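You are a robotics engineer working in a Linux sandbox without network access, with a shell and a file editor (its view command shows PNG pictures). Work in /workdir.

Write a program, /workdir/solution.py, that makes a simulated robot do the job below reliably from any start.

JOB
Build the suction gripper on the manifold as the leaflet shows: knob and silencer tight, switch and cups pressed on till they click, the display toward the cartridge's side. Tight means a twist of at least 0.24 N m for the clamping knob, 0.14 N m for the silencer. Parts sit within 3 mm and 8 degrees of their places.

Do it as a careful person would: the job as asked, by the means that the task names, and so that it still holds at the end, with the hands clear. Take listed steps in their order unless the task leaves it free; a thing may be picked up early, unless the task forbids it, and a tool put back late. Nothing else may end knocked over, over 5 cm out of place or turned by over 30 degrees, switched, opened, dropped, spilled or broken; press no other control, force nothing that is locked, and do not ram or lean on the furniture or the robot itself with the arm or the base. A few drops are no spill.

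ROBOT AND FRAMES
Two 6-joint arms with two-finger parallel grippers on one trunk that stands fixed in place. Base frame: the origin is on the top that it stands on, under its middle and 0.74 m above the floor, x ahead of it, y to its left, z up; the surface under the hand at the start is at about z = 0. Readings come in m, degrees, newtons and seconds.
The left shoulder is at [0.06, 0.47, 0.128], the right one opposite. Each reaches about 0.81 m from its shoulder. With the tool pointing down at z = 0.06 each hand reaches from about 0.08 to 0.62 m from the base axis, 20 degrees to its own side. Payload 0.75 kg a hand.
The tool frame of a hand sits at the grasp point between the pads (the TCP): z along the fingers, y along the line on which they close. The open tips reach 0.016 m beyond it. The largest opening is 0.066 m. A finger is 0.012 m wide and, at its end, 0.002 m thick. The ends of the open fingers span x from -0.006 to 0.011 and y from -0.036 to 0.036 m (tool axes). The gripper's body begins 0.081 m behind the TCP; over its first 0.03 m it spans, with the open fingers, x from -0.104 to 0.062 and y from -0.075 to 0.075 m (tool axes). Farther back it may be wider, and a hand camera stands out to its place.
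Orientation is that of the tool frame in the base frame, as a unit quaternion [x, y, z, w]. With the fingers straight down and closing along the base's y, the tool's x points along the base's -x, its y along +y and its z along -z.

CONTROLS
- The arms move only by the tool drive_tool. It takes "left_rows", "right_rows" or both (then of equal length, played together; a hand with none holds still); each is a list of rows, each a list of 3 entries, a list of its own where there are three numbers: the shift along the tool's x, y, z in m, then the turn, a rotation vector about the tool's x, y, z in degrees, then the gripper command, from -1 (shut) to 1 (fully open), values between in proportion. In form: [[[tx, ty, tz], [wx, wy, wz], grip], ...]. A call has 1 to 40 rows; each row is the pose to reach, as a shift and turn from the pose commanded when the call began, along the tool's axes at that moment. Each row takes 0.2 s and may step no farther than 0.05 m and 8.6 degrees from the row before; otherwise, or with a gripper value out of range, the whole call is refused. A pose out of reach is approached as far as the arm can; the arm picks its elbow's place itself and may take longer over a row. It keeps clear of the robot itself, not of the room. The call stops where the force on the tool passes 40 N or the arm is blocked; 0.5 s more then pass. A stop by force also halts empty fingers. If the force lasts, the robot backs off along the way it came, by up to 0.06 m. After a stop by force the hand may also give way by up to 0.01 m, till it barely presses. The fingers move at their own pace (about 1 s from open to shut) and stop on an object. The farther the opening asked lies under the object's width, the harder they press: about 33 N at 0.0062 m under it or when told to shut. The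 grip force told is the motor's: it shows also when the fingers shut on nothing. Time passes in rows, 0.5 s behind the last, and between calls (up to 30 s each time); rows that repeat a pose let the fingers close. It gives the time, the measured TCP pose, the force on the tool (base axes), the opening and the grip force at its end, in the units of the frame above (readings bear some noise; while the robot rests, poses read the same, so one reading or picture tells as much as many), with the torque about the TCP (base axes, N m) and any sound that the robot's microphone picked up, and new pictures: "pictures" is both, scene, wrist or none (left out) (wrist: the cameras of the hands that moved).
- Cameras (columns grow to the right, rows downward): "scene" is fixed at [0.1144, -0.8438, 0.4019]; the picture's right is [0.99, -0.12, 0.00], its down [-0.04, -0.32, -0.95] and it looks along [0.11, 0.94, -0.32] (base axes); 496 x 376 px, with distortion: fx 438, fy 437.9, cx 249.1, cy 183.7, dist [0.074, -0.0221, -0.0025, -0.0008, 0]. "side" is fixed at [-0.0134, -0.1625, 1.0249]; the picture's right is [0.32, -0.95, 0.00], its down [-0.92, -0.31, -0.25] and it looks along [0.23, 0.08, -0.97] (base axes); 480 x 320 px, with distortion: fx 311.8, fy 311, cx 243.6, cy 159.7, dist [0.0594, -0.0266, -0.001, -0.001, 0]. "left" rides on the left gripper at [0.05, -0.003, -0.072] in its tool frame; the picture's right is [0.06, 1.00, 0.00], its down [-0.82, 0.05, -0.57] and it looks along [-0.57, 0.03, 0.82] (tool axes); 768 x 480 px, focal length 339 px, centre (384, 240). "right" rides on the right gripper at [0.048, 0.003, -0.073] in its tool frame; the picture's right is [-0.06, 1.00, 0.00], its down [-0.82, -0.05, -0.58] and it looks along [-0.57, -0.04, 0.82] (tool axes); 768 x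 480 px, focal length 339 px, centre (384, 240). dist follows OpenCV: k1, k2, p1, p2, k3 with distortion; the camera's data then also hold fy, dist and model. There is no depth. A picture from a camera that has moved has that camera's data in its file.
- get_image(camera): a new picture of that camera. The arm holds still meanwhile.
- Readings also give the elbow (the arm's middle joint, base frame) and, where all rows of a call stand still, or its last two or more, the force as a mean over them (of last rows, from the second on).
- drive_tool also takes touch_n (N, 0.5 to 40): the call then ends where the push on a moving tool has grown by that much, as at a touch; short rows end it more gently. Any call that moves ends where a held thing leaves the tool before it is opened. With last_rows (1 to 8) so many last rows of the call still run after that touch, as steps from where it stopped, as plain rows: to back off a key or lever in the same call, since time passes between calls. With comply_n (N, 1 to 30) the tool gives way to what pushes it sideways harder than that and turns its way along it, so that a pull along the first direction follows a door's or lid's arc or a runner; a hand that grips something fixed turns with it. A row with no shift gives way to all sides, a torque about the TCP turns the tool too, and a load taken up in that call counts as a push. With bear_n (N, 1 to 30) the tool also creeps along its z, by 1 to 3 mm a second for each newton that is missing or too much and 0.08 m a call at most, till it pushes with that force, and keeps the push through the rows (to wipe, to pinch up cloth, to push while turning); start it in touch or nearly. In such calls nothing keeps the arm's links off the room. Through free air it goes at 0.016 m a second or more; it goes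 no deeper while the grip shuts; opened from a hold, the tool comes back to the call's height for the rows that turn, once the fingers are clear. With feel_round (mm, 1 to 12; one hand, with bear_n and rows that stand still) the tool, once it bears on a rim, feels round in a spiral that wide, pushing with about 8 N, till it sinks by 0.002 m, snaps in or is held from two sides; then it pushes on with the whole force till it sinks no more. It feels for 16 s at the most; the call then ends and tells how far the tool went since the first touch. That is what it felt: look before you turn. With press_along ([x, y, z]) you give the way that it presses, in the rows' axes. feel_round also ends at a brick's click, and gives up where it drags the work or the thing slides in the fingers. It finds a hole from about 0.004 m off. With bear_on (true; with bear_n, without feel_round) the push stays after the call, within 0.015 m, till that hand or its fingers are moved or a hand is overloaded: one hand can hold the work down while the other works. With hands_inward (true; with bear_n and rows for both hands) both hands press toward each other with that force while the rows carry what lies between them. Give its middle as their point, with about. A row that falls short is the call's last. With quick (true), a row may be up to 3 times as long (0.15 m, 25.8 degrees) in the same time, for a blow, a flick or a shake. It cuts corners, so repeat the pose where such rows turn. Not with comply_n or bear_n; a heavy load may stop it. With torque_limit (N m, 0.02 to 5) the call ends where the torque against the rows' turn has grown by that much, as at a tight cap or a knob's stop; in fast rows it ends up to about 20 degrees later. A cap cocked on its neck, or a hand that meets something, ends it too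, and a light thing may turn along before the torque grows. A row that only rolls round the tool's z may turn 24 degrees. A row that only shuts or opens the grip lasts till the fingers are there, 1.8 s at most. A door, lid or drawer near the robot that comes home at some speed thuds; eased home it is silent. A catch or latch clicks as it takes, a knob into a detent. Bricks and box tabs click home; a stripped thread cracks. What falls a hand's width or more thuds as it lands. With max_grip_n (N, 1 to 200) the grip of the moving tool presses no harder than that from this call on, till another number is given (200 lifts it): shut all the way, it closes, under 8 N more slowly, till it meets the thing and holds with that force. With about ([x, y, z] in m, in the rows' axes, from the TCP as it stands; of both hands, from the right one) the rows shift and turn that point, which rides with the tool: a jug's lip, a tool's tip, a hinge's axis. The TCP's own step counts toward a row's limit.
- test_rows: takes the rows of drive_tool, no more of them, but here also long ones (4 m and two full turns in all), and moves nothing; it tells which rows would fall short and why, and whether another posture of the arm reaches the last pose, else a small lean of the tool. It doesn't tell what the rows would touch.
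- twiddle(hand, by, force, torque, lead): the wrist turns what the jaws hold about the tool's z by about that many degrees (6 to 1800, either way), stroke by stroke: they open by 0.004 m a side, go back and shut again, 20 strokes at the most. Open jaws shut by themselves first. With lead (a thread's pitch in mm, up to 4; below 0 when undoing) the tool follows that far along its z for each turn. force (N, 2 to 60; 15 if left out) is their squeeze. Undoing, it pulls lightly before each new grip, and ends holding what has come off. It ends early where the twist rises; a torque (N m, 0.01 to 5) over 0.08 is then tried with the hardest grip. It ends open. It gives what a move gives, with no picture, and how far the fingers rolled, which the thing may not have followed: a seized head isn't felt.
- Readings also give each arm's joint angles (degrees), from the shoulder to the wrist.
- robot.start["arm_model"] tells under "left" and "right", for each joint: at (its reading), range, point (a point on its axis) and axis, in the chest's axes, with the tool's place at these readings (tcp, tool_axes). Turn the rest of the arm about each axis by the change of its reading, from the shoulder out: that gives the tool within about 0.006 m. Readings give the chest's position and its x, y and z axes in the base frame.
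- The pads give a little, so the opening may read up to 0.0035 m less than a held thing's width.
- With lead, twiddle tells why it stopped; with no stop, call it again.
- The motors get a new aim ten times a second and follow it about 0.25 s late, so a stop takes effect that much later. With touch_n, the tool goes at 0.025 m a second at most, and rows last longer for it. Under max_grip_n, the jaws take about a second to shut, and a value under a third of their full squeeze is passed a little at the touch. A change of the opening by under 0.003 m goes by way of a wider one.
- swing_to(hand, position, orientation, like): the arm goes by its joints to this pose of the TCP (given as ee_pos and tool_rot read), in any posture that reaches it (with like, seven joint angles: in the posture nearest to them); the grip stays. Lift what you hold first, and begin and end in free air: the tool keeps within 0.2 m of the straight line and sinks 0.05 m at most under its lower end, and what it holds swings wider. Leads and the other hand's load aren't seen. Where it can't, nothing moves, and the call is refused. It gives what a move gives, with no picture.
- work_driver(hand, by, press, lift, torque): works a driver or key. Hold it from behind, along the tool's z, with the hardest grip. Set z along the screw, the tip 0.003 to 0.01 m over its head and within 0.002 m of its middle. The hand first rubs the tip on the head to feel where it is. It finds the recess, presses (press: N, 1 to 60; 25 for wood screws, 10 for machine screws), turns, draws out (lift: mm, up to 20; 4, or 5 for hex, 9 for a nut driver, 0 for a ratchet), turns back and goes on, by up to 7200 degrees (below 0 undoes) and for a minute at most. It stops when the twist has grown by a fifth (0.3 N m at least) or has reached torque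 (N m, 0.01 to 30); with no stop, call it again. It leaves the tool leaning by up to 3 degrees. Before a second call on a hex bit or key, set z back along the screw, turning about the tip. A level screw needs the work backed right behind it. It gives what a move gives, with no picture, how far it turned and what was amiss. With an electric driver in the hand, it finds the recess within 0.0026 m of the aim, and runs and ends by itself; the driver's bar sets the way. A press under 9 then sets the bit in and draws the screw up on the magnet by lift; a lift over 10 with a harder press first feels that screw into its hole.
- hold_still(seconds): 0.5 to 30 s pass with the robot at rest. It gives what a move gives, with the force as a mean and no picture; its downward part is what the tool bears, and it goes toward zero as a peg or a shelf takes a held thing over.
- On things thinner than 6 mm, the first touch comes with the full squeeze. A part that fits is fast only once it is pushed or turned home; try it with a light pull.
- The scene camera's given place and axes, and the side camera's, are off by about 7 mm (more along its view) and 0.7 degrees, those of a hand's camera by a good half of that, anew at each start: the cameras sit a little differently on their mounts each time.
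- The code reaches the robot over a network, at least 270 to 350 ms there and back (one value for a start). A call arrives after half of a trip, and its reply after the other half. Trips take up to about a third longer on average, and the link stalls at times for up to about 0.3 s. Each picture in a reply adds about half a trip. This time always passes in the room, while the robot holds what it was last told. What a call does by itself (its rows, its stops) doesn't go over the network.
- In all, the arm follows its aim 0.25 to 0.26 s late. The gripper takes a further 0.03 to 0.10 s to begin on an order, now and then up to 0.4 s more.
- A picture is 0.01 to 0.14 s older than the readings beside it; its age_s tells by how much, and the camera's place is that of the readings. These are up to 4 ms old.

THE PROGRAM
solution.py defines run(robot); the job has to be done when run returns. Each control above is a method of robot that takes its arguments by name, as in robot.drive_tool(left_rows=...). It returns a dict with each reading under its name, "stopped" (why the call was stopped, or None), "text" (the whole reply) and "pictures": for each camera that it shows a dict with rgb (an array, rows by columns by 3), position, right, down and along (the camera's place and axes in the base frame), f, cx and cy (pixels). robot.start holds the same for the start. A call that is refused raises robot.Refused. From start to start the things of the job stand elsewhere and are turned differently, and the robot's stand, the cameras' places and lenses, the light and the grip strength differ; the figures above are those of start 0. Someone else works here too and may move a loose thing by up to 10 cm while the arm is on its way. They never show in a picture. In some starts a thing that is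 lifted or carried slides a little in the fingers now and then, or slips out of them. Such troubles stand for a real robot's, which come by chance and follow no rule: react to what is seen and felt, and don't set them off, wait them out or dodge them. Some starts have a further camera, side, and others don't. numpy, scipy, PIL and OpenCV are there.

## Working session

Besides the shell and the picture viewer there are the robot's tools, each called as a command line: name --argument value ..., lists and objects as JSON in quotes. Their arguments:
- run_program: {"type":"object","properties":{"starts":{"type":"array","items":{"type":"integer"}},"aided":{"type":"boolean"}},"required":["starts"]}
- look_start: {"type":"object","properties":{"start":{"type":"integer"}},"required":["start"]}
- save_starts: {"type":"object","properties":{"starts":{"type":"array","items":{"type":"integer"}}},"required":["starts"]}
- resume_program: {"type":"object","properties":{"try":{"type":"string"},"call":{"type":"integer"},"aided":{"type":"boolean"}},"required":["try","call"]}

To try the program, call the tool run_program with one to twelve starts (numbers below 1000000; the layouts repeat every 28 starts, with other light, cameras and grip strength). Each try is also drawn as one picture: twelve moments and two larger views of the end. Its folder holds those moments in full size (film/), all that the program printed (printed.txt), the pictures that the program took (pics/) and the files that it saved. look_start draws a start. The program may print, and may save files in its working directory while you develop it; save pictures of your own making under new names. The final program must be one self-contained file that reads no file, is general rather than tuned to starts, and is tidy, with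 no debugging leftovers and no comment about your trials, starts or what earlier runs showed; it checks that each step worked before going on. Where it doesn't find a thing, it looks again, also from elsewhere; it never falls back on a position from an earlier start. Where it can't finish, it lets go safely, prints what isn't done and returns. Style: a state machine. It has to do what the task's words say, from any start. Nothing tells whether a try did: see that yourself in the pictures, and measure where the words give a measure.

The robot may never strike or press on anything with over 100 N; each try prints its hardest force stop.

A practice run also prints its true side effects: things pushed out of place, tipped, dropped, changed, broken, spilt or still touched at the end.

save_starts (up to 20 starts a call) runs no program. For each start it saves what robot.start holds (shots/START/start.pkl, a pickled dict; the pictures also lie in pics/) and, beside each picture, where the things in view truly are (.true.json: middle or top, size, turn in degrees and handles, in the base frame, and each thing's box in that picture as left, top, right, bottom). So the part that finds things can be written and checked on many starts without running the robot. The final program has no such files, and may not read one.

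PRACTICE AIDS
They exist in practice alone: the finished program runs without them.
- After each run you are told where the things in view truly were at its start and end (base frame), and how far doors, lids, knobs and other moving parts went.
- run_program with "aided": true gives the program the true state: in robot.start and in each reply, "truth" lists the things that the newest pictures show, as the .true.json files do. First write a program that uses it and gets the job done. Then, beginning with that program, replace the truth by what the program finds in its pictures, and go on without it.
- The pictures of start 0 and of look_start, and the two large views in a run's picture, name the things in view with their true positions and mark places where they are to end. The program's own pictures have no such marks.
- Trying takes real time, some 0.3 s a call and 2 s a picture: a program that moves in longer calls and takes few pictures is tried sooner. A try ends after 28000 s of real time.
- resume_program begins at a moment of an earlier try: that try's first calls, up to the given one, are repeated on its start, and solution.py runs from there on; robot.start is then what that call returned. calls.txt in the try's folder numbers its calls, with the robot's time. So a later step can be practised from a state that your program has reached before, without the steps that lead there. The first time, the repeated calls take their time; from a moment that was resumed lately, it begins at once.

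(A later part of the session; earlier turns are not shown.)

```bash
cd /workdir && cat src/p8_job*
```

```text
# ---------------------------------------------------------------- the state machine


class Job:
    """Each state is a method that does one step, checks it, and returns the next state."""

    SURVEY = ((540, 50, -90), (460, 70, 45), (300, 70, -45), (180, 120, -45), (180, 80, 45),
              (160, 30, 0), (220, 20, -45), (420, 20, 45), (380, 10, 45), (380, -10, 90))
    ROUND_MANIFOLD = ((230, 0, 30), (200, -60, 10), (190, -120, 0), (210, -45, 35), (190, 0, 0),
                      (210, 45, 35), (190, 60, 5), (190, 120, 0))
    PATIENCE, TWIST_ALLOWANCE = 7, 0.14

    def __init__(self, robot):
        self.robot = robot
        self.arms = [Arm(robot, side) for side in MIRROR]
        self.scene = Scene(self.arms)
        self.planner = Planner(self.arms, self.scene)
        self.arm, self.move, self.lost, self.views = None, None, None, []
        self.surveys = self.setbacks = self.moves = 0

    def run(self, state=None):
        state = state or self.survey
        while state:
            checkpoint(self, state)  #dbg
            try:
                state = state()
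            except (Setback, self.robot.Refused) as setback:
                print(f"Setback: {setback}.")
                say('SETBACK', setback)  #dbg
                self.setbacks += 1
                state = self.recover if self.setbacks < self.PATIENCE + 5 else None
        for kind, number in self.scene.open_seats():
            print(f"Not done: {kind.name} {number + 1} of {len(kind.seats)} is not mounted.")

    # -- looking round

    def use(self, arm):
        """Makes an arm the working one, and parks the other on its own side."""
        if self.arm is not arm:
            other = self.arms[1 - self.arms.index(arm)]
            other.travel(self.overhead(other, 300, 0))
        self.arm, arm.command_known = arm, False

    def overhead(self, arm, radius, azimuth, yaw=0):
        kinematics = arm.kinematics
        x, y, _ = kinematics.shoulder + heading(kinematics.sign * azimuth) * radius
        return kinematics.within_reach(tool_pose((x, y, 230), kinematics.sign * (azimuth + yaw)))

    def look_at(self, target, viewpoints):
        """Yields pictures of a target, clear of the fingers, from the viewpoints in reach."""
        kinematics = self.arm.kinematics
        azimuth = bearing(target - kinematics.shoulder)
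        terrain, hand = Terrain(self.scene, self.scene.solids()), np.concatenate(hand_points(OPEN))
        for distance, yaw, pitch in viewpoints:
            pose = (tool_pose(target, azimuth + yaw, pitch) @ turn(y=-22) @ shift(z=-distance)
                    @ turn(y=22) @ shift(-48, 0, 73))
            for lean in range(0, 60, 2):
                leaned = turned_about(pose, target, -lean * heading(azimuth + 90))
                leaned[2, 3] = max(leaned[2, 3], 150)
                if (kinematics.margin(leaned) > 1 and leaned[2, 2] < -0.7
                        and terrain.crowding(leaned[None], hand) == 0):
                    self.arm.travel(leaned)
                    yield self.arm.look()
                    break

    def survey(self):
        """Both hands take pictures of the whole table, from other angles at each new try."""
        self.views = []
        for arm in self.arms:
            self.use(arm)
            arm.gap = OPEN
            for radius, azimuth, yaw in self.SURVEY:
                arm.travel(self.overhead(arm, radius, azimuth, wrap(yaw + 80 * self.surveys, 240)))
                self.views.append(arm.look())
                note('view', tag='survey')  #dbg
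        self.surveys += 1
        return self.search if self.arm.wood is not None else self.calibrate

    def calibrate(self):
        scene, calibration = self.scene, self.scene.calibration
        for arm in self.arms:
            fits = {view: fit_fingers(view) for view in self.views if view.arm is arm}
            calibration.add_fingers(*max(fits.items(), key=lambda item: item[1].quality))
        calibration.solve()
        for view in self.views:
            view.place()
            if fit := spot_manifold(view):
                calibration.add_manifold(view, fit)
        say('spotted', [s[0].side for s in calibration.sightings])  #dbg
        if not calibration.sightings:
            return self.survey if self.surveys < 3 else self.finish
        calibration.solve()
        for arm in reversed(self.arms):
            self.use(arm)
            for view in self.look_at(apply(scene.manifold, Z_AXIS * TOP), self.ROUND_MANIFOLD):
                note('view', tag='calib')  #dbg
                self.views.append(view)
                fit = fit_manifold(view, scene.manifold, reaches=(14, 10, 6, 4, 3, 2.5))
                if fit.quality > 0.62 or (fit := spot_manifold(view)):
                    calibration.add_manifold(view, fit)
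                    calibration.solve()
        say('calibrated', [s[0].side[0] for s in calibration.sightings], calibration.place, np.array([length(m) for m, _ in calibration.equations()]).round(1))  #dbg
        note('cal', place=calibration.place, cal=[a.kinematics.calibration for a in self.arms], mount=[a.mount for a in self.arms])  #dbg
        for view in self.views:
            view.place()
        for arm in self.arms:
            arm.wood = table_colour([view for view in self.views if view.arm is arm])
        scene.map_borders(self.views)
        return self.search

    def search(self):
        self.scene.search(self.views)
        self.scene.map_clutter(self.views)
        TRUE_COMPARE(self.scene)  #dbg
        if not self.scene.missing():
            self.surveys = 0
        return self.choose

    def look_near(self):
        """Looks for a lost thing round the place where it last was."""
        place, self.lost = self.lost.middle * (1, 1, 0), None
        views = self.look_at(place, [(300, yaw, 0) for yaw in (-130, -45, 45, 130)])
        self.scene.search(list(views))
        TRUE_COMPARE(self.scene)  #dbg
        return self.choose

    def inspect(self):
        """Looks at the switch from the side until it is clear where its display is."""
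        switch, views = self.scene.loose(SWITCH)[0], []
        self.use(min(self.arms, key=lambda arm: length(arm.kinematics.shoulder - switch.middle)))
        for view in self.look_at(switch.middle, [(230, yaw, 25) for yaw in (0, 70, 140, -70, -140)]):
            views.append(view)
            if self.scene.sight(switch, [view], 12):
                self.scene.find_display(switch, views)
                if switch.side_known and len(views) > 1:
                    break
        if not switch.side_known:
            self.forget(switch, "did not show its display")
        return self.choose

    def choose(self):
        """Plans the next move, in the order of the leaflet."""
        scene, planner, self.move = self.scene, self.planner, None
        if not scene.open_seats():
            return self.review
        kind, number = scene.open_seats()[0]
        if self.setbacks < self.PATIENCE and scene.missing():
            if self.surveys < (2 if scene.loose(kind) else 4):
                return self.survey
        if self.setbacks >= self.PATIENCE or self.moves > 70 or not scene.loose(kind):
            return self.finish
        if not all(thing.side_known for thing in scene.loose(kind)):
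            return self.inspect
        blockers = (thing for thing in scene.loose() if thing.kind is not kind
                    and not scene.mounted(CROSS, 0) and planner.in_the_way(thing))
        if blocker := next(blockers, None):
            self.move = planner.next_move(blocker, 0, may_mount=False)
        else:
            moves = [planner.next_move(thing, number) for thing in scene.loose(kind)]
            self.move = min(moves, key=lambda move: (not move.is_begun, move.cost))
        self.moves += 1
        say('PLAN', self.move.thing.kind.name, self.move.arm.side, 'seat', self.move.seat, 'cost', self.move.cost, np.array(self.move.info), 'from', self.move.thing.middle, 'to', self.move.goal[:3, 3])  #dbg
        return self.reach

    # -- picking and carrying

    def sighted(self, reach):
        """Looks at the thing that is to be picked; forgets it if it is no longer there."""
        if not self.scene.sight(self.move.thing, [self.arm.look()], reach):
            self.forget(self.move.thing, "is not where it was")

    def reach(self):
        move, arm, thing = self.move, self.move.arm, self.move.thing
        self.use(arm)
        arm.gap = OPEN
        arm.travel(shift(z=25) @ move.grasp_pose @ shift(z=-55))
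        self.sighted(16)
        top = apply(thing.pose, move.kind.shape.corners)[:, 2].max()
        above = shift(z=top + 22 - move.grasp_pose[2, 3])
        arm.gap = move.width + Stance.PLAY
        arm.glide(above @ move.grasp_pose)
        self.sighted(8)
        arm.steer(move.pinch, apply(above @ move.grasp_pose, move.pinch), (2, 2, 4))
        return self.grasp

    def grasp(self):
        move, arm, thing = self.move, self.arm, self.move.thing
        arm.glide(shift(z=3) @ move.grasp_pose, 10)
        self.sighted(5)
        arm.steer(move.pinch, apply(move.grasp_pose, move.pinch), (0.9, 0.9, 1.3))
        move.origin = thing.pose @ move.spin
        move.held = inverse(arm.pose) @ move.origin
        axis = move.held[:3, 2]
        move.held = turned_about(move.held, move.pinch, rotation_between(axis, axis * (1, 0, 1)))
        move.held[1, 3] -= move.pinch[1]
        arm.heard = ""
        arm.grip(0, max_grip_n=200)
        say('gripped', arm.opening, move.width)  #dbg
        if not -4.5 < arm.opening - move.width < 1:
            raise Setback(f"the fingers did not close well on the {move.kind.name}")
        move.holding = True
        if move.is_begun:
            self.aim()
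            return self.tighten if move.kind.torque else self.insert
        self.find_held(arm.look())
        return self.carry

    def find_held(self, view):
        """Sees how the part sits in the fingers, in which it may have slid."""
        move = self.move
        if view.opening < move.width / 2:
            raise Setback(f"the {move.kind.name} slipped out of the fingers")
        fit = fit_held(view, move.kind, view.tool @ move.held)
        say('held', fit.quality, fit.count, to_twist(shift(*-move.pinch) @ inverse(view.tool) @ fit.pose @ inverse(move.held) @ shift(*move.pinch)), 'open', view.opening)  #dbg
        note('view', tag='held', things=[(move.kind.name, fit.pose)], prior=view.tool @ move.held)  #dbg
        if fit.quality > 0.4:
            move.held = inverse(view.tool) @ fit.pose
        move.thing.pose = view.tool @ move.held
        TRUE_REPORT(self.scene, move.thing)  #dbg

    def carry(self):
        move, arm = self.move, self.arm
        arm.glide(shift(z=25) @ arm.pose, 10)
        arm.travel(move.tool_at(move.depth + 25))
        return self.set_down if move.seat is None else self.align

    def set_down(self):
        move, arm = self.move, self.arm
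        self.find_held(arm.look())
        arm.glide(move.tool_at(5), 8)
        arm.steer(move.foot, move.goal[:3, 3] - Z_AXIS * 0.7, (5, 5, 0.9), tries=3)
        move.thing.pose = shift(*(apply(arm.pose, move.foot) - move.goal[:3, 3])[:2]) @ move.goal
        return self.release

    # -- mounting

    def aim(self):
        """Sees the held part and its seat in one picture."""
        move, view = self.move, self.arm.look()
        self.find_held(view)
        seat = self.scene.see_seat(move.kind, move.seat, view)
        spin = bearing((inverse(seat) @ move.goal)[:3, 0])
        move.goal = seat @ turn(z=spin if move.kind.is_round else 90 * round(spin / 90))

    def align(self):
        """Brings the held part in line with its seat, just short of touching it."""
        move, arm, way = self.move, self.arm, abs(self.move.way)
        self.aim()
        arm.glide(move.tool_at(move.depth + 8), 6)
        arm.steer(move.foot, apply(move.goal, Z_AXIS * (move.depth + 7)), 1.2 + 1.5 * way)
        self.aim()
        target = apply(move.goal, Z_AXIS * (move.depth + 3.5))
        for tolerance in (0.9, 1.2, 2):
            arm.steer(move.foot, target, 0.5 + 1.2 * way, tries=12)
            arm.relax()
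            self.report('aligned')  #dbg
            if length((target - apply(arm.pose, move.foot)) * (1 - way)) < tolerance:
                return self.insert
        raise Setback(f"the {move.kind.name} did not come in line with its seat")

    def report(self, text):  #dbg
        say(text, to_twist(inverse(self.move.goal) @ self.arm.pose @ self.move.held), 'F', self.arm.force, 'open', self.arm.opening)  #dbg

    def height(self):
        """How far the held part is from its seat, along its way in."""
        return apply(inverse(self.move.goal) @ self.arm.pose, self.move.foot)[2]

    def push(self, distance, force, rows=3):
        """Sends the held part on toward its seat, and adds a force to that."""
        arm, foot, way = self.arm, self.move.foot, -self.move.goal[:3, 2]
        change = arm.step_for(way * distance, foot) + arm.strain_for(way * force, foot)
        arm.ramp(change, rows)
        self.report('pushed %.1f %.1f' % (distance, force))  #dbg

    def wiggle(self, force):
        """Pushes the part's foot round to all sides, so that it slips off a rim."""
        move, arm = self.move, self.arm
        ways = heading(np.arange(10) * 45.0) @ move.goal[:3, :3].T
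        strains = [arm.strain_for(way * force, move.foot) for way in ways]
        arm.drive([*(arm.command + strains), arm.command])
        self.report('wiggled')  #dbg

    def insert(self):
        """Sets the part into the mouth of its seat, with a light push."""
        kind = self.move.kind
        entered = kind.depth - (0.8 if kind.torque else 3.5)
        self.push(max(0, self.height() - kind.depth + 6), 2, 3)
        for force in (2.5, 4, 5.5):
            if self.height() > entered and "snap" not in self.arm.heard:
                self.wiggle(force)
        if self.height() > entered + 1 and "snap" not in self.arm.heard:
            raise Setback(f"the {kind.name} did not find its way in")
        return self.screw if kind.torque else self.slide if kind is CARTRIDGE else self.press

    def slide(self):
        """Slides the cartridge along its bore, shaking it free where it jams."""
        move, arm, jams = self.move, self.arm, 0
        while (before := self.height()) > 4:
            target = move.tool_at(max(0, before - 12))
            change = arm.kinematics.readings_for(target) - arm.kinematics.readings_for(arm.pose)
            arm.ramp(change * (0.5 if jams else 1), 3)
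            self.report('slid')  #dbg
            if self.height() > before - 2:
                self.wiggle(5)
            jams = jams + 1 if self.height() > before - 2 else 0
            if jams > 3:
                raise Setback("the cartridge jammed in its bore")
        return self.press

    def press(self):
        """Presses the part home, harder step by step, and checks how deep it sits."""
        arm, kind = self.arm, self.move.kind
        if kind is not CARTRIDGE:
            self.push(kind.depth - 6, 0, 2)
        for _ in range(round(kind.force / 5)):
            if "snap" in arm.heard:
                break
            self.push(0, 5, 2)
            if "snap" not in arm.heard and (kind.clicks or self.height() > 2):
                self.wiggle(3)
        if "snap" not in arm.heard if kind.clicks else kind.force and self.height() > 4:
            raise Setback(f"the {kind.name} did not go home")
        return self.release

    def screw(self):
        """Turns the part by one stroke, a short one if the wrist's axis is not the screw's."""
        move, arm = self.move, self.arm
        move.strokes += 1
        if move.strokes > 30:
            raise Setback(f"the {move.kind.name} did not get tight")
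        in_line = angle_between(-arm.pose[:3, 2], move.way) < 4 and abs(move.pinch[0]) < 3
        stroke = 280 if in_line else 100 if move.strokes > 1 else 45
        arm.relax(-1.5 * move.way)
        snug = arm.roll(min(stroke, 140 - arm.rolled), 8, torque_limit=0.12)
        self.regrip(-105 if snug else -140)
        return self.tighten if snug else self.screw

    def regrip(self, roll):
        """Lets go of a part on its thread, rolls the wrist back and takes it on its axis."""
        move, arm, kind = self.move, self.arm, self.move.kind
        arm.grip(move.width + Stance.PLAY)
        arm.roll(roll - arm.rolled, 23)
        move.held, target = inverse(kind.grasps[kind.pitches == 0][0]), kind.pinch + Z_AXIS * 2
        if move.strokes == 1:
            upright = turn(*rotation_between(-arm.pose[:3, 2], move.way)) @ arm.pose
            arm.glide(shift(*apply(move.goal, target) - apply(upright, move.pinch)) @ upright)
        arm.steer(move.pinch, apply(move.goal, target), (0.9, 0.9, 2.2))
        arm.grip(0)
        say('  regrip', arm.opening, angle_between(-arm.pose[:3, 2], move.way))  #dbg
        if arm.opening < move.width - 6:
            raise Setback(f"the {kind.name} has left its thread")

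    def tighten(self):
        """Turns on in small steps till the wrist shows the twist, with an allowance for friction."""
        arm, twists = self.arm, [0.0, 0.0]
        self.move.strokes += 1
        arm.relax()
        _S['log'].truth and (arm.look(), say('YAW', [t['yaw'] for t in true_things(self.move.kind.name)]))  #dbg
        for _ in range(18):
            arm.roll(2.5, 3)
            twists.append(arm.twist)
            if np.mean(twists[-3:]) > self.move.kind.torque + self.TWIST_ALLOWANCE:
                say('TIGHT', self.move.kind.name, np.array(twists), self.move.strokes)  #dbg
                return self.release
        return self.screw

    def release(self):
        move, arm, thing = self.move, self.arm, self.move.thing
        if move.seat is not None:
            thing.seat, thing.pose = move.seat, self.scene.seat(move.kind, move.seat)
        move.holding = False
        arm.relax()
        self.report('eased')  #dbg
        arm.grip(move.width + Stance.PLAY)
        self.report('let go')  #dbg
        arm.glide(shift(z=65) @ arm.pose)
        return self.check

    def check(self):
        """Looks whether the part has stayed where it was put, in doubt from more sides."""
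        thing = self.move.thing
        self.arm.grip(OPEN)
        if thing.seat is None:
            self.sighted(12)
        else:
            view = self.arm.look()
            if self.scene.mounted(CROSS, 0):
                self.scene.see_cross(view)
            if not self.scene.seat_shows(thing, view):
                self.verify([thing])
            self.setbacks = 0
        TRUE_REPORT(self.scene, thing)  #dbg
        return self.choose

    def verify(self, things):
        """Looks at the build from several sides, and forgets a part that is not in its seat."""
        top, verdicts = apply(self.scene.manifold, Z_AXIS * 80), []
        for view in self.look_at(top, [(260, yaw, 30) for yaw in (-50, 0, 50)]):
            verdicts.append([self.scene.seat_shows(thing, view) for thing in things])
        for thing, verdict in zip(things, zip(*verdicts)):
            if False in verdict and True not in verdict:
                self.forget(thing, "is not in its seat")

    # -- setbacks and the end

    def forget(self, thing, reason):
        self.scene.things.remove(thing)
        self.lost = thing
        raise Setback(f"the {thing.kind.name} {reason}")

    def recover(self):
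        """Backs a held part out to try again or put it back; else lifts the empty hand clear."""
        move, arm = self.move, self.arm
        if move and move.holding and arm.opening > 4 and not move.strokes and move.tries < 5:
            move.tries += 1
            if length(apply(arm.pose, move.foot) - move.goal[:3, 3]) < move.depth + 20:
                arm.glide(shift(*move.way * (move.depth + 15 - self.height())) @ arm.pose, 8)
            if move.tries > 2:
                move.goal, move.seat = move.origin, None
            return self.carry
        if move and move.holding:
            move.thing.pose, move.holding, self.lost = arm.pose @ move.held, False, move.thing
            self.scene.things.remove(move.thing)
        arm.grip(max(arm.opening, move.width + Stance.PLAY if move else OPEN))
        arm.travel(shift(z=max(0, CLEAR - arm.pose[2, 3])) @ arm.pose)
        arm.gap = OPEN
        return self.look_near if self.lost else self.choose

    def review(self):
        self.verify(self.scene.things)
        return self.finish

    def finish(self):
        self.arm.travel(self.overhead(self.arm, 300, 0))


def run(robot):
    Job(robot).run()
```

```bash
cd /workdir && cat src/p7_plan.py src/p6_scene.py
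```

```text
# ---------------------------------------------------------------- planning


class Terrain:
    """A map of how high things stand on the table, which rates the room round a hand."""

    MARGINS = ((1, 40.0), (3, 3.0), (6, 0.7))

    def __init__(self, scene, solids):
        self.heights = np.float32(np.maximum(scene.clutter, scene.leaflet))
        self.heights[self.heights == 0] = -50
        for shape, pose in solids:
            for piece in shape.pieces:
                corners = apply(pose, piece.corners)
                inside = np.zeros(self.heights.shape, np.uint8)
                inside = fill_hull(inside, table_cells(corners)[:, ::-1], 1) > 0
                self.heights[inside] = np.maximum(self.heights[inside], corners[:, 2].max())
        self.grown = [cv2.dilate(self.heights, disc(cells)) + cells - 1 for cells, _ in self.MARGINS]

    def crowding(self, poses, points):
        """For each tool pose, a cost for how near the given points of the hand come to things."""
        points = np.einsum("nij,mj->nmi", poses[:, :3, :3], points) + poses[:, None, :3, 3]
        cells, heights = table_cells(points), points[..., 2]
        return sum(price * np.any(heights < grown[cells[..., 0], cells[..., 1]], 1)
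                   for grown, (_, price) in zip(self.grown, self.MARGINS))

    def room(self):
        """For each cell the distance to the nearest thing."""
        free = (self.heights < 0).astype(np.uint8)
        return cv2.distanceTransform(free, cv2.DIST_L2, 5) * CELL


def hand_points(gap):
    """Points on the fingers, and on the body and camera of a hand."""
    fingers = [(x, sign * (gap / 2 + y), z) for sign in (1, -1)
               for z, low, high, thick in np.linspace((16, -1.6, 8, 2), (-50, -27, 23, 30), 12)
               for x in np.linspace(low, high, 4) for y in (thick / 5, thick)]
    body = itertools.product(np.linspace(-104, 62, 11), np.linspace(-75, 75, 9), (-81, -111))
    camera = itertools.product((40, 55, 70), (-24, -8, 8, 24), (-60, -85))
    wrist = [heading(angle) * 55 - Z_AXIS * z for angle in range(0, 360, 45) for z in (150, 200)]
    return np.array(fingers), np.array([*body, *camera, *wrist])


class Stance:
    """A pose of a part, with the cost of holding it there for each arm and grasp."""

    PLAY = 14.0

    def __init__(self, kind, pose, arms, terrain, mounting=False):
        self.kind, self.pose = kind, pose
        tools = (pose @ kind.spins)[None] @ kind.grasps[:, None]
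        fingers, body = hand_points(kind.widths.max() + self.PLAY)
        lowest = [(tools[..., 2, :3] @ points.T).min(-1) + tools[..., 2, 3]
                  for points in (fingers, body)]
        allowed = (lowest[0] > 1) & (lowest[1] > 10) & (tools[..., 2, 2] < -0.5)
        if mounting:
            allowed &= np.isfinite(kind.mount_costs)[:, None]
        else:
            allowed &= abs(tools[..., 2, 1]) < 0.3
        tools, points = tools[allowed], np.r_[fingers, body]
        leeway = shift(*pose[:2, 2] * (kind.depth + 10 if mounting else 0), 8)
        strains = np.array([self.strain(arm, tools, leeway @ tools, mounting) for arm in arms])
        reached = np.isfinite(strains).any(0)
        if reached.any():
            strains[:, reached] += terrain.crowding(tools[reached], points)
        costs = np.full((len(arms), *allowed.shape), np.inf)
        costs[:, allowed] = strains + (1 + tools[:, 2, 2]) * 2 + abs(tools[:, 2, 1]) * 3
        self.spin = costs.argmin(2)
        self.costs = costs.min(2) + kind.grasp_costs + (kind.mount_costs if mounting else 0)

    def strain(self, arm, tools, lifted, mounting):
        """How awkward the tool poses are for the arm, which is shaky when it is stretched out."""
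        kinematics, joints = arm.kinematics, arm.kinematics.solve(tools)
        margins = np.minimum(kinematics.margin(tools), kinematics.margin(lifted))
        care = 1.5 if not mounting else 10 if self.kind.torque else 5
        return (np.where(margins > 0, np.maximum(0, 10 - margins) / 10, np.inf)
                + care * (np.maximum(0, 42 - joints[:, 2]) / 18) ** 2
                + (joints[:, 5] / (100 if mounting else 200)) ** 2)

    def part_pose(self, arm, grasp):
        return self.pose @ self.kind.spins[self.spin[arm, grasp]]


class Move:
    """One pick and place: an arm takes a thing by a grasp to a goal, a seat or a free spot."""

    def __init__(self, thing, arms, start, end, seat=None):
        costs = start.costs + end.costs
        arm, grasp = np.unravel_index(costs.argmin(), costs.shape)
        self.thing, self.arm, self.seat, self.cost = thing, arms[arm], seat, costs.min()
        self.kind, self.width = thing.kind, thing.kind.widths[grasp]
        self.origin, self.goal = start.part_pose(arm, grasp), end.part_pose(arm, grasp)
        self.spin = inverse(thing.pose) @ self.origin
        self.held = inverse(thing.kind.grasps[grasp])
        self.holding, self.tries, self.strokes = False, 0, 0
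        self.info = thing.kind.pitches[grasp], grasp, start.costs[arm, grasp], end.costs[arm, grasp]  #dbg

    @property
    def grasp_pose(self):
        return self.thing.pose @ self.spin @ inverse(self.held)

    @property
    def pinch(self):
        return apply(self.held, self.kind.pinch)

    @property
    def foot(self):
        return self.held[:3, 3]

    @property
    def way(self):
        return Z_AXIS if self.seat is None else self.goal[:3, 2]

    @property
    def depth(self):
        return 0 if self.seat is None else self.kind.depth

    @property
    def is_begun(self):
        """Whether the part was left on its seat, so that it only has to be brought home."""
        miss = to_twist(inverse(self.goal) @ self.origin)
        return (self.seat is not None and length(miss[:2]) < 3.5 and miss[2] < self.depth + 1
                and length(miss[3:5 if self.kind.is_round else 6]) < 10)

    def tool_at(self, height):
        """The tool's pose that holds the part so far short of its goal."""
        return shift(*self.way * height) @ self.goal @ inverse(self.held)


class Planner:
    """Finds the next move that brings a part toward its seat, by way of the table if need be."""

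    DETOUR = 7.0

    def __init__(self, arms, scene):
        self.arms, self.scene = arms, scene

    def stance(self, thing, pose, solids, mounting=False):
        return Stance(thing.kind, pose, self.arms, Terrain(self.scene, solids), mounting)

    def next_move(self, thing, seat, may_mount=True):
        solids = self.scene.solids(thing)
        start = self.stance(thing, thing.pose, solids)
        end = self.stance(thing, self.scene.seat(thing.kind, seat), solids, True)
        best = Move(thing, self.arms, start, end, seat)
        if not may_mount or best.cost > self.DETOUR + start.costs.min() + end.costs.min():
            detour = self.detour(thing, start, end)
            best = best if may_mount and best.cost < detour.cost else detour
        if not np.isfinite(best.cost):
            raise Setback(f"no hand can bring the {thing.kind.name} to its place")
        return best

    def detour(self, thing, start, end):
        """The first move on the cheapest way over stops on free spots of the table."""
        kind = thing.kind
        terrain = Terrain(self.scene, self.scene.solids(thing) + self.scene.reserved())
        stops = [Stance(kind, shift(*spot) @ turn(z=yaw) @ rest, self.arms, terrain)
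                 for spot in self.free_spots(kind, terrain)
                 for rest in kind.rests if rest is kind.rests[0] or rest[2, 2] > thing.pose[2, 2] - 0.5
                 for yaw in ([0] if kind.is_round and abs(rest[2, 2]) > 0.9 else range(0, 360, 60))]
        if not stops:
            raise Setback(f"there is no free spot for the {kind.name}")
        costs = np.array([stop.costs.ravel() for stop in stops])
        links = np.array([(costs + row).min(1) for row in costs]) + self.DETOUR
        ahead = (costs + end.costs.ravel()).min(1)
        for _ in range(2):
            ahead = np.minimum(ahead, (links + ahead).min(1))
        totals = (costs + start.costs.ravel()).min(1) + self.DETOUR + ahead
        move = Move(thing, self.arms, start, stops[totals.argmin()])
        move.cost = totals.min()
        return move

    def free_spots(self, kind, terrain, count=5):
        room = terrain.room() - kind.shape.radius
        x, y = TABLE[..., 0], TABLE[..., 1]
        merit = np.minimum(room, 35) - abs(y) / 25 - abs(x - 220) / 25 + 100
        merit[(room < 8) | (x < 110) | (x > 420) | (abs(y) > 380)] = 0
        spots = []
        while len(spots) < count and merit.max() > 0:
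            spots.append(TABLE[np.unravel_index(merit.argmax(), merit.shape)])
            merit[length(TABLE - spots[-1]) < 90] = 0
        return spots

    def in_the_way(self, thing):
        """Whether a loose part blocks the build, or could hardly be picked beside it."""
        solids, reserved = self.scene.solids(thing), self.scene.reserved()
        cells = table_cells(apply(thing.pose, thing.kind.shape.corners))
        if (Terrain(self.scene, reserved).grown[-1][cells[:, 0], cells[:, 1]] > 40).any():
            return length(thing.middle - self.scene.manifold[:3, 3]) < 180
        return (length(thing.middle - self.scene.manifold[:3, 3]) < 220
                and self.stance(thing, thing.pose, solids + reserved).costs.min()
                > self.stance(thing, thing.pose, solids).costs.min() + 2.5)
# ---------------------------------------------------------------- what stands where

CELL = 2.0
TABLE = (-160, -650, 0) + np.dstack([*np.mgrid[:450, :650] * CELL, np.zeros((450, 650))])


def table_cells(points):
    cells = ((points[..., :2] - TABLE[0, 0, :2]) / CELL + 0.5).astype(np.int32)
    return np.clip(cells, 0, np.array(TABLE.shape[:2], np.int32) - 1)


def table_colour(views):
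    ground = TABLE[130:330:4, 100:550:4]
    pixels = [view.sample(view.smooth, ground)[view.sample(np.uint8(view.clear), ground) > 0]
              for view in views]
    return np.float32(np.median(np.concatenate(pixels), 0))


class Thing:
    """A part; seat is the number of the seat that it is mounted on, or None while it is loose."""

    def __init__(self, kind, pose):
        self.kind, self.pose, self.seat = kind, pose, None
        self.side_known = kind is not SWITCH

    @property
    def middle(self):
        return apply(self.pose, self.kind.shape.middle)


class Scene:
    """What is known about the table."""

    def __init__(self, arms):
        self.calibration, self.things = Calibration(arms), []
        self.leaflet, self.clutter = np.zeros((2, *TABLE.shape[:2]))
        self.fixtures = [(Shape([cone(0, 110, 52, 52, DARK), cone(0, 400, 30, 30)]), np.eye(4))]
        self.in_reach = np.zeros(TABLE.shape[:2], bool)
        for arm in arms:
            foot = shift(*arm.kinematics.shoulder[:2])
            base = [cone(0, 14, 108, 108, DARK), cone(0, 200, 70, 70, DARK),
                    box((-220, 0), (-108, 108), (0, 14), DARK)]
            self.fixtures.append((Shape(base), foot))
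            self.in_reach |= (length(TABLE - foot[:3, 3]) < 700) & (abs(TABLE[..., 1]) < 590)

    @property
    def manifold(self):
        return self.calibration.manifold

    def seat(self, kind, number):
        cross = kind in (PLUNGER, CUP) and self.mounted(CROSS, 0)
        frame = cross.pose @ inverse(CROSS.seats[0]) if cross else self.manifold
        return frame @ kind.seats[number]

    def mounted(self, kind, number):
        return next((t for t in self.things if t.kind is kind and t.seat == number), None)

    def loose(self, kind=None):
        return [t for t in self.things if t.seat is None and kind in (None, t.kind)]

    def open_seats(self):
        return [(kind, number) for kind in KINDS for number in range(len(kind.seats))
                if not self.mounted(kind, number)]

    def missing(self):
        """The kinds of which fewer parts are known than the build needs."""
        return [kind for kind in KINDS
                if sum(thing.kind is kind for thing in self.things) < len(kind.seats)]

    def solids(self, *without):
        things = [(t.kind.shape, t.pose) for t in self.things if t not in without]
        return things + self.fixtures + ([] if MANIFOLD in without else [(MANIFOLD, self.manifold)])

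    def reserved(self):
        """The space that the rest of the build will take up, the cartridge's way in too."""
        solids = [(kind.shape, self.seat(kind, number)) for kind, number in self.open_seats()]
        if not self.mounted(CARTRIDGE, 0):
            solids.append((Shape([box((-150, -32), (-32, 32), (0, 50))]), self.manifold))
        return solids

    def shares(self, views, level, colours):
        """For each cell at a level, the share of the views that show one of the colours there."""
        ground = TABLE + Z_AXIS * level
        votes, total = np.zeros((2, *TABLE.shape[:2]), np.float32)
        for view in views:
            known = view.outline(self.solids(), 3)
            colours_seen = np.maximum(view.colours, known * HIDDEN)
            seen = view.sample(colours_seen, ground, cv2.INTER_NEAREST, HIDDEN)
            weight = (seen != HIDDEN) * (300 / length(ground - view.eye)) ** 4
            votes += weight * np.isin(seen, colours)
            total += weight
        return votes / (total + 0.05)

    def map_borders(self, views):
        """Maps the table's edge behind the robot, and the leaflet behind the manifold."""
        covered = np.uint8(self.shares(views, 0, range(WOOD)) > 0.6)
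        floor, leaflet = (cv2.morphologyEx(covered * side, cv2.MORPH_OPEN, np.ones((21, 51)))
                          for side in (TABLE[..., 0] < 0, TABLE[..., 0] > self.manifold[0, 3] + 60))
        self.in_reach &= cv2.dilate(floor, disc(5)) == 0
        self.leaflet = np.minimum(np.cumsum(np.maximum.accumulate(leaflet), 0) * CELL * 1.9, 270)
        if leaflet.any():
            hull = TABLE[tuple(cv2.convexHull(np.argwhere(leaflet).astype(np.int32))[:, 0].T)]
            self.fixtures.append((Shape([Piece(np.r_[hull, hull + Z_AXIS], WHITE)]), np.eye(4)))

    def map_clutter(self, views):
        """Maps the holders, and whatever else is low and no known part."""
        covered = self.shares(views, 14, range(WOOD)) > 0.6
        self.clutter = cv2.morphologyEx(np.uint8(covered), cv2.MORPH_OPEN, disc(4)) * 17.0

    def search(self, views):
        """Looks in some views for the parts that are missing."""
        self.search_seat(views)
        for colour in sorted({kind.shape.colours[0] for kind in self.missing()}):
            kinds = [kind for kind in self.missing() if kind.shape.colours[0] == colour]
            finds = []
            for spot in self.spots(views, colour, min(kind.shape.radius for kind in kinds)):
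                if len(near := self.nearest_views(views, spot + Z_AXIS * 15)) > 1:
                    things = [self.examine(kind, spot, near) for kind in kinds]
                    finds += [(self.sight(thing, near, 4), thing, near) for thing in things]
            for rating, thing, near in sorted(finds, key=lambda find: -find[0]):
                rating and say('  find', thing.kind.name, rating, thing.middle)  #dbg
                if rating and thing.kind in self.missing() and self.sight(thing, near, 4):
                    self.things.append(self.best_rest(thing.kind, thing.pose, near))

    def spots(self, views, colour, radius):
        """The places on the table where the views agree most on a small patch of a colour."""
        levels = (18, 40, 62) if colour == WHITE else (10,)
        shares = np.mean([self.shares(views, level, [colour]) for level in levels], 0)
        patch, around = (cv2.GaussianBlur(shares, (0, 0), radius / CELL / n) for n in (4, 1))
        cells = peaks((patch - around) * self.in_reach * (self.leaflet < 10), 0.04, 9)
        return TABLE[tuple(cells[:12].T)]

    def search_seat(self, views):
        """Looks whether a missing part has stayed on the seat that it was meant for."""
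        kind, number = self.open_seats()[0]
        if kind in self.missing():
            seat = self.seat(kind, number)
            near = self.nearest_views(views, apply(seat, kind.pinch + Z_AXIS * 10))
            fits = [self.fit(Thing(kind, seat @ shift(z=height)), near)
                    for height in range(1, kind.depth + 1, 3)]
            fit = max(fits, key=lambda fit: fit.quality)
            if fit.quality > 0.52 and fit.count > 50:
                self.things.append(Thing(kind, fit.pose))

    def nearest_views(self, views, point):
        solids = self.solids()
        near = sorted([view for view in views if length(view.eye - point) < 600],
                      key=lambda view: length(view.eye - point))
        points = point + np.r_[heading(np.arange(4) * 90) * 12, [Z_AXIS * 12]]
        return list(itertools.islice((v for v in near if v.sees(points, solids).sum() > 2), 4))

    def examine(self, kind, spot, views):
        """The best guess at a part that rests in any way near a spot, maybe on a low thing."""
        match = Match(views[:3], kind.shape, shift(*spot) @ kind.lies, 24, self.solids())
        poses = [shift(z=lift) @ match.pose for lift in (0, 7, 15)]
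        return Thing(kind, Match(views, kind.shape, poses, 10, self.solids()).pose)

    def best_rest(self, kind, pose, views):
        """Weighs the ways in which a found part may rest, on the table or on a low thing."""
        spot, rated = shift(*apply(pose, kind.shape.middle)[:2]), []
        for number, rest in enumerate(kind.rests[:4]):
            lies = kind.lies[length(kind.lies[:, 2] - rest[2]) < 0.01]
            match = Match(views[:3], kind.shape, spot @ lies, 12, self.solids())
            for lift in (0, 7, 15):
                thing = Thing(kind, shift(z=lift) @ match.pose)
                rated.append((self.sight(thing, views, 8) - lift / 80 - 0.08 * (number > 0), thing))
                if rated[-1][0] > 1.55:
                    return thing
        thing = Thing(kind, pose)
        rated.append((self.sight(thing, views, 4) - 0.25, thing))
        return max(rated, key=lambda rating: rating[0])[1]

    def fit(self, thing, views):
        return Fit(views, thing.kind.shape, thing.pose, shift(*thing.middle),
                   (2, 2, 2, 0.3, 0.3, 1), self.solids(thing))

    def sight(self, thing, views, reach):
        """Corrects a loose thing's pose by some views; tells how well they show it, if at all."""
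        shape, others = thing.kind.shape, self.solids(thing)
        upright = abs(thing.pose[2, 2]) > 0.97
        yaws = [0] if upright and thing.kind.is_round else [0, -6, 6]
        poses = [turned_about(thing.pose, thing.middle, Z_AXIS * yaw) for yaw in yaws]
        match = Match(views, shape, poses, reach, others)
        plain = match.merit > (0.45 if shape.colours[0] in (WHITE, DARK) else 0.25)
        pose = match.pose if plain else thing.pose
        tilt = 0.3 if upright and thing.kind is not CROSS else 3
        fit = Fit(views, shape, pose, shift(*apply(pose, shape.middle)),
                  (3, 3, 1.5, tilt, tilt, max(yaws) + 0.1), others, (6, 4, 3, 2))
        len(views) == 1 and say('sight', thing.kind.name, match.merit, fit.quality, fit.count, apply(match.pose, shape.middle) - thing.middle, fit.twist)  #dbg
        len(views) == 1 and note('view', tag='sight', things=[(thing.kind.name, fit.pose)])  #dbg
        if fit.quality < 0.25 or not (plain or fit.quality > 0.55 and fit.count > 40 * len(views)):
            return 0
        thing.pose = fit.pose
        return max(match.merit, 0) + fit.quality

    def find_display(self, switch, views):
        """Turns the switch's pose so that the display lies on the face that shows green."""
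        ys, zs = np.meshgrid(np.arange(-7, 8), [28, 30, 32, 34, 14, 16, 18, 20])
        evidence = np.array([0.0, -0.3, 0.0, -0.3])
        for quarter, view in itertools.product(range(4), views):
            pose = switch.pose @ turn(z=90 * quarter)
            patch = apply(pose, np.dstack([0 * ys - 13.8 + quarter % 2 * 2, ys, zs]))
            facing = unit(patch[0, 7] - view.eye) @ pose[:3, 0]
            if facing > 0.15 and view.sees(patch.reshape(-1, 3), self.solids(switch)).all():
                green = np.log(view.sample(view.smooth, patch) + 12.0) @ (-1, 2, -1)
                contrast = (green[:4].mean() - green[4:].mean()) / 0.09 - 1
                evidence[quarter] += facing * np.clip(contrast, -1, 2)
        switch.pose = switch.pose @ turn(z=90 * evidence.argmax())
        switch.side_known = evidence.max() > np.sort(evidence)[-2] + 0.28
        say('display', evidence)  #dbg

    def see_seat(self, kind, number, view):
        """Where a view shows a seat, going by the manifold or by the part that bears it."""
        bearer = (self.mounted(PLUNGER, number) if kind is CUP else
                  self.mounted(CROSS, 0) if kind in (KNOB, PLUNGER) else None)
        shape, pose = (bearer.kind.shape, bearer.pose) if bearer else (MANIFOLD, self.manifold)
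        seat, others = self.seat(kind, number), self.solids(bearer or MANIFOLD)
        mouth = shift(*apply(seat, Z_AXIS * kind.depth))
        offsets = [np.zeros(3), *heading(np.arange(4) * 90) * 2]
        fits = [Fit([view], shape, shift(*offset) @ pose, mouth, (2, 2, 0.5, 0.3, 0.3, 1), others,
                    (8, 5, 3, 2)) for offset in offsets]
        fit = max(fits, key=lambda fit: fit.quality - length((fit.pose - pose)[:3, 3]) / 40)
        say('base', fit.quality, fit.count, to_twist(inverse(mouth) @ fit.pose @ inverse(pose) @ mouth), np.array([f.quality for f in fits]))  #dbg
        note('view', tag='base', things=[(bearer.kind.name if bearer else 'manifold', fit.pose)])  #dbg
        return fit.pose @ inverse(pose) @ seat if fit.quality > 0.45 else seat

    def see_cross(self, view):
        """Notes how far the cross plate has turned within its play on the boss."""
        cross = self.mounted(CROSS, 0)
        fit = Fit([view], CROSS.shape, cross.pose, cross.pose, (2, 2, 1, 0.3, 0.3, 3),
                  self.solids(cross), (10, 8, 5, 3, 2))
        say('cross', fit.quality, fit.count, fit.twist)  #dbg
        if fit.quality > 0.6 and fit.count > 60:
            cross.pose = cross.pose @ turn(z=fit.twist[5])

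    def seat_shows(self, thing, view):
        """Whether a view shows a mounted part where it belongs; None if it cannot tell."""
        fit = self.fit(thing, [view])
        say('in seat', thing.kind.name, fit.quality, fit.count, fit.twist)  #dbg
        note('view', tag='check', things=[(thing.kind.name, fit.pose)])  #dbg
        return None if fit.count < 25 else bool(fit.quality > 0.48 and length(fit.twist[:3]) < 4.5)
```

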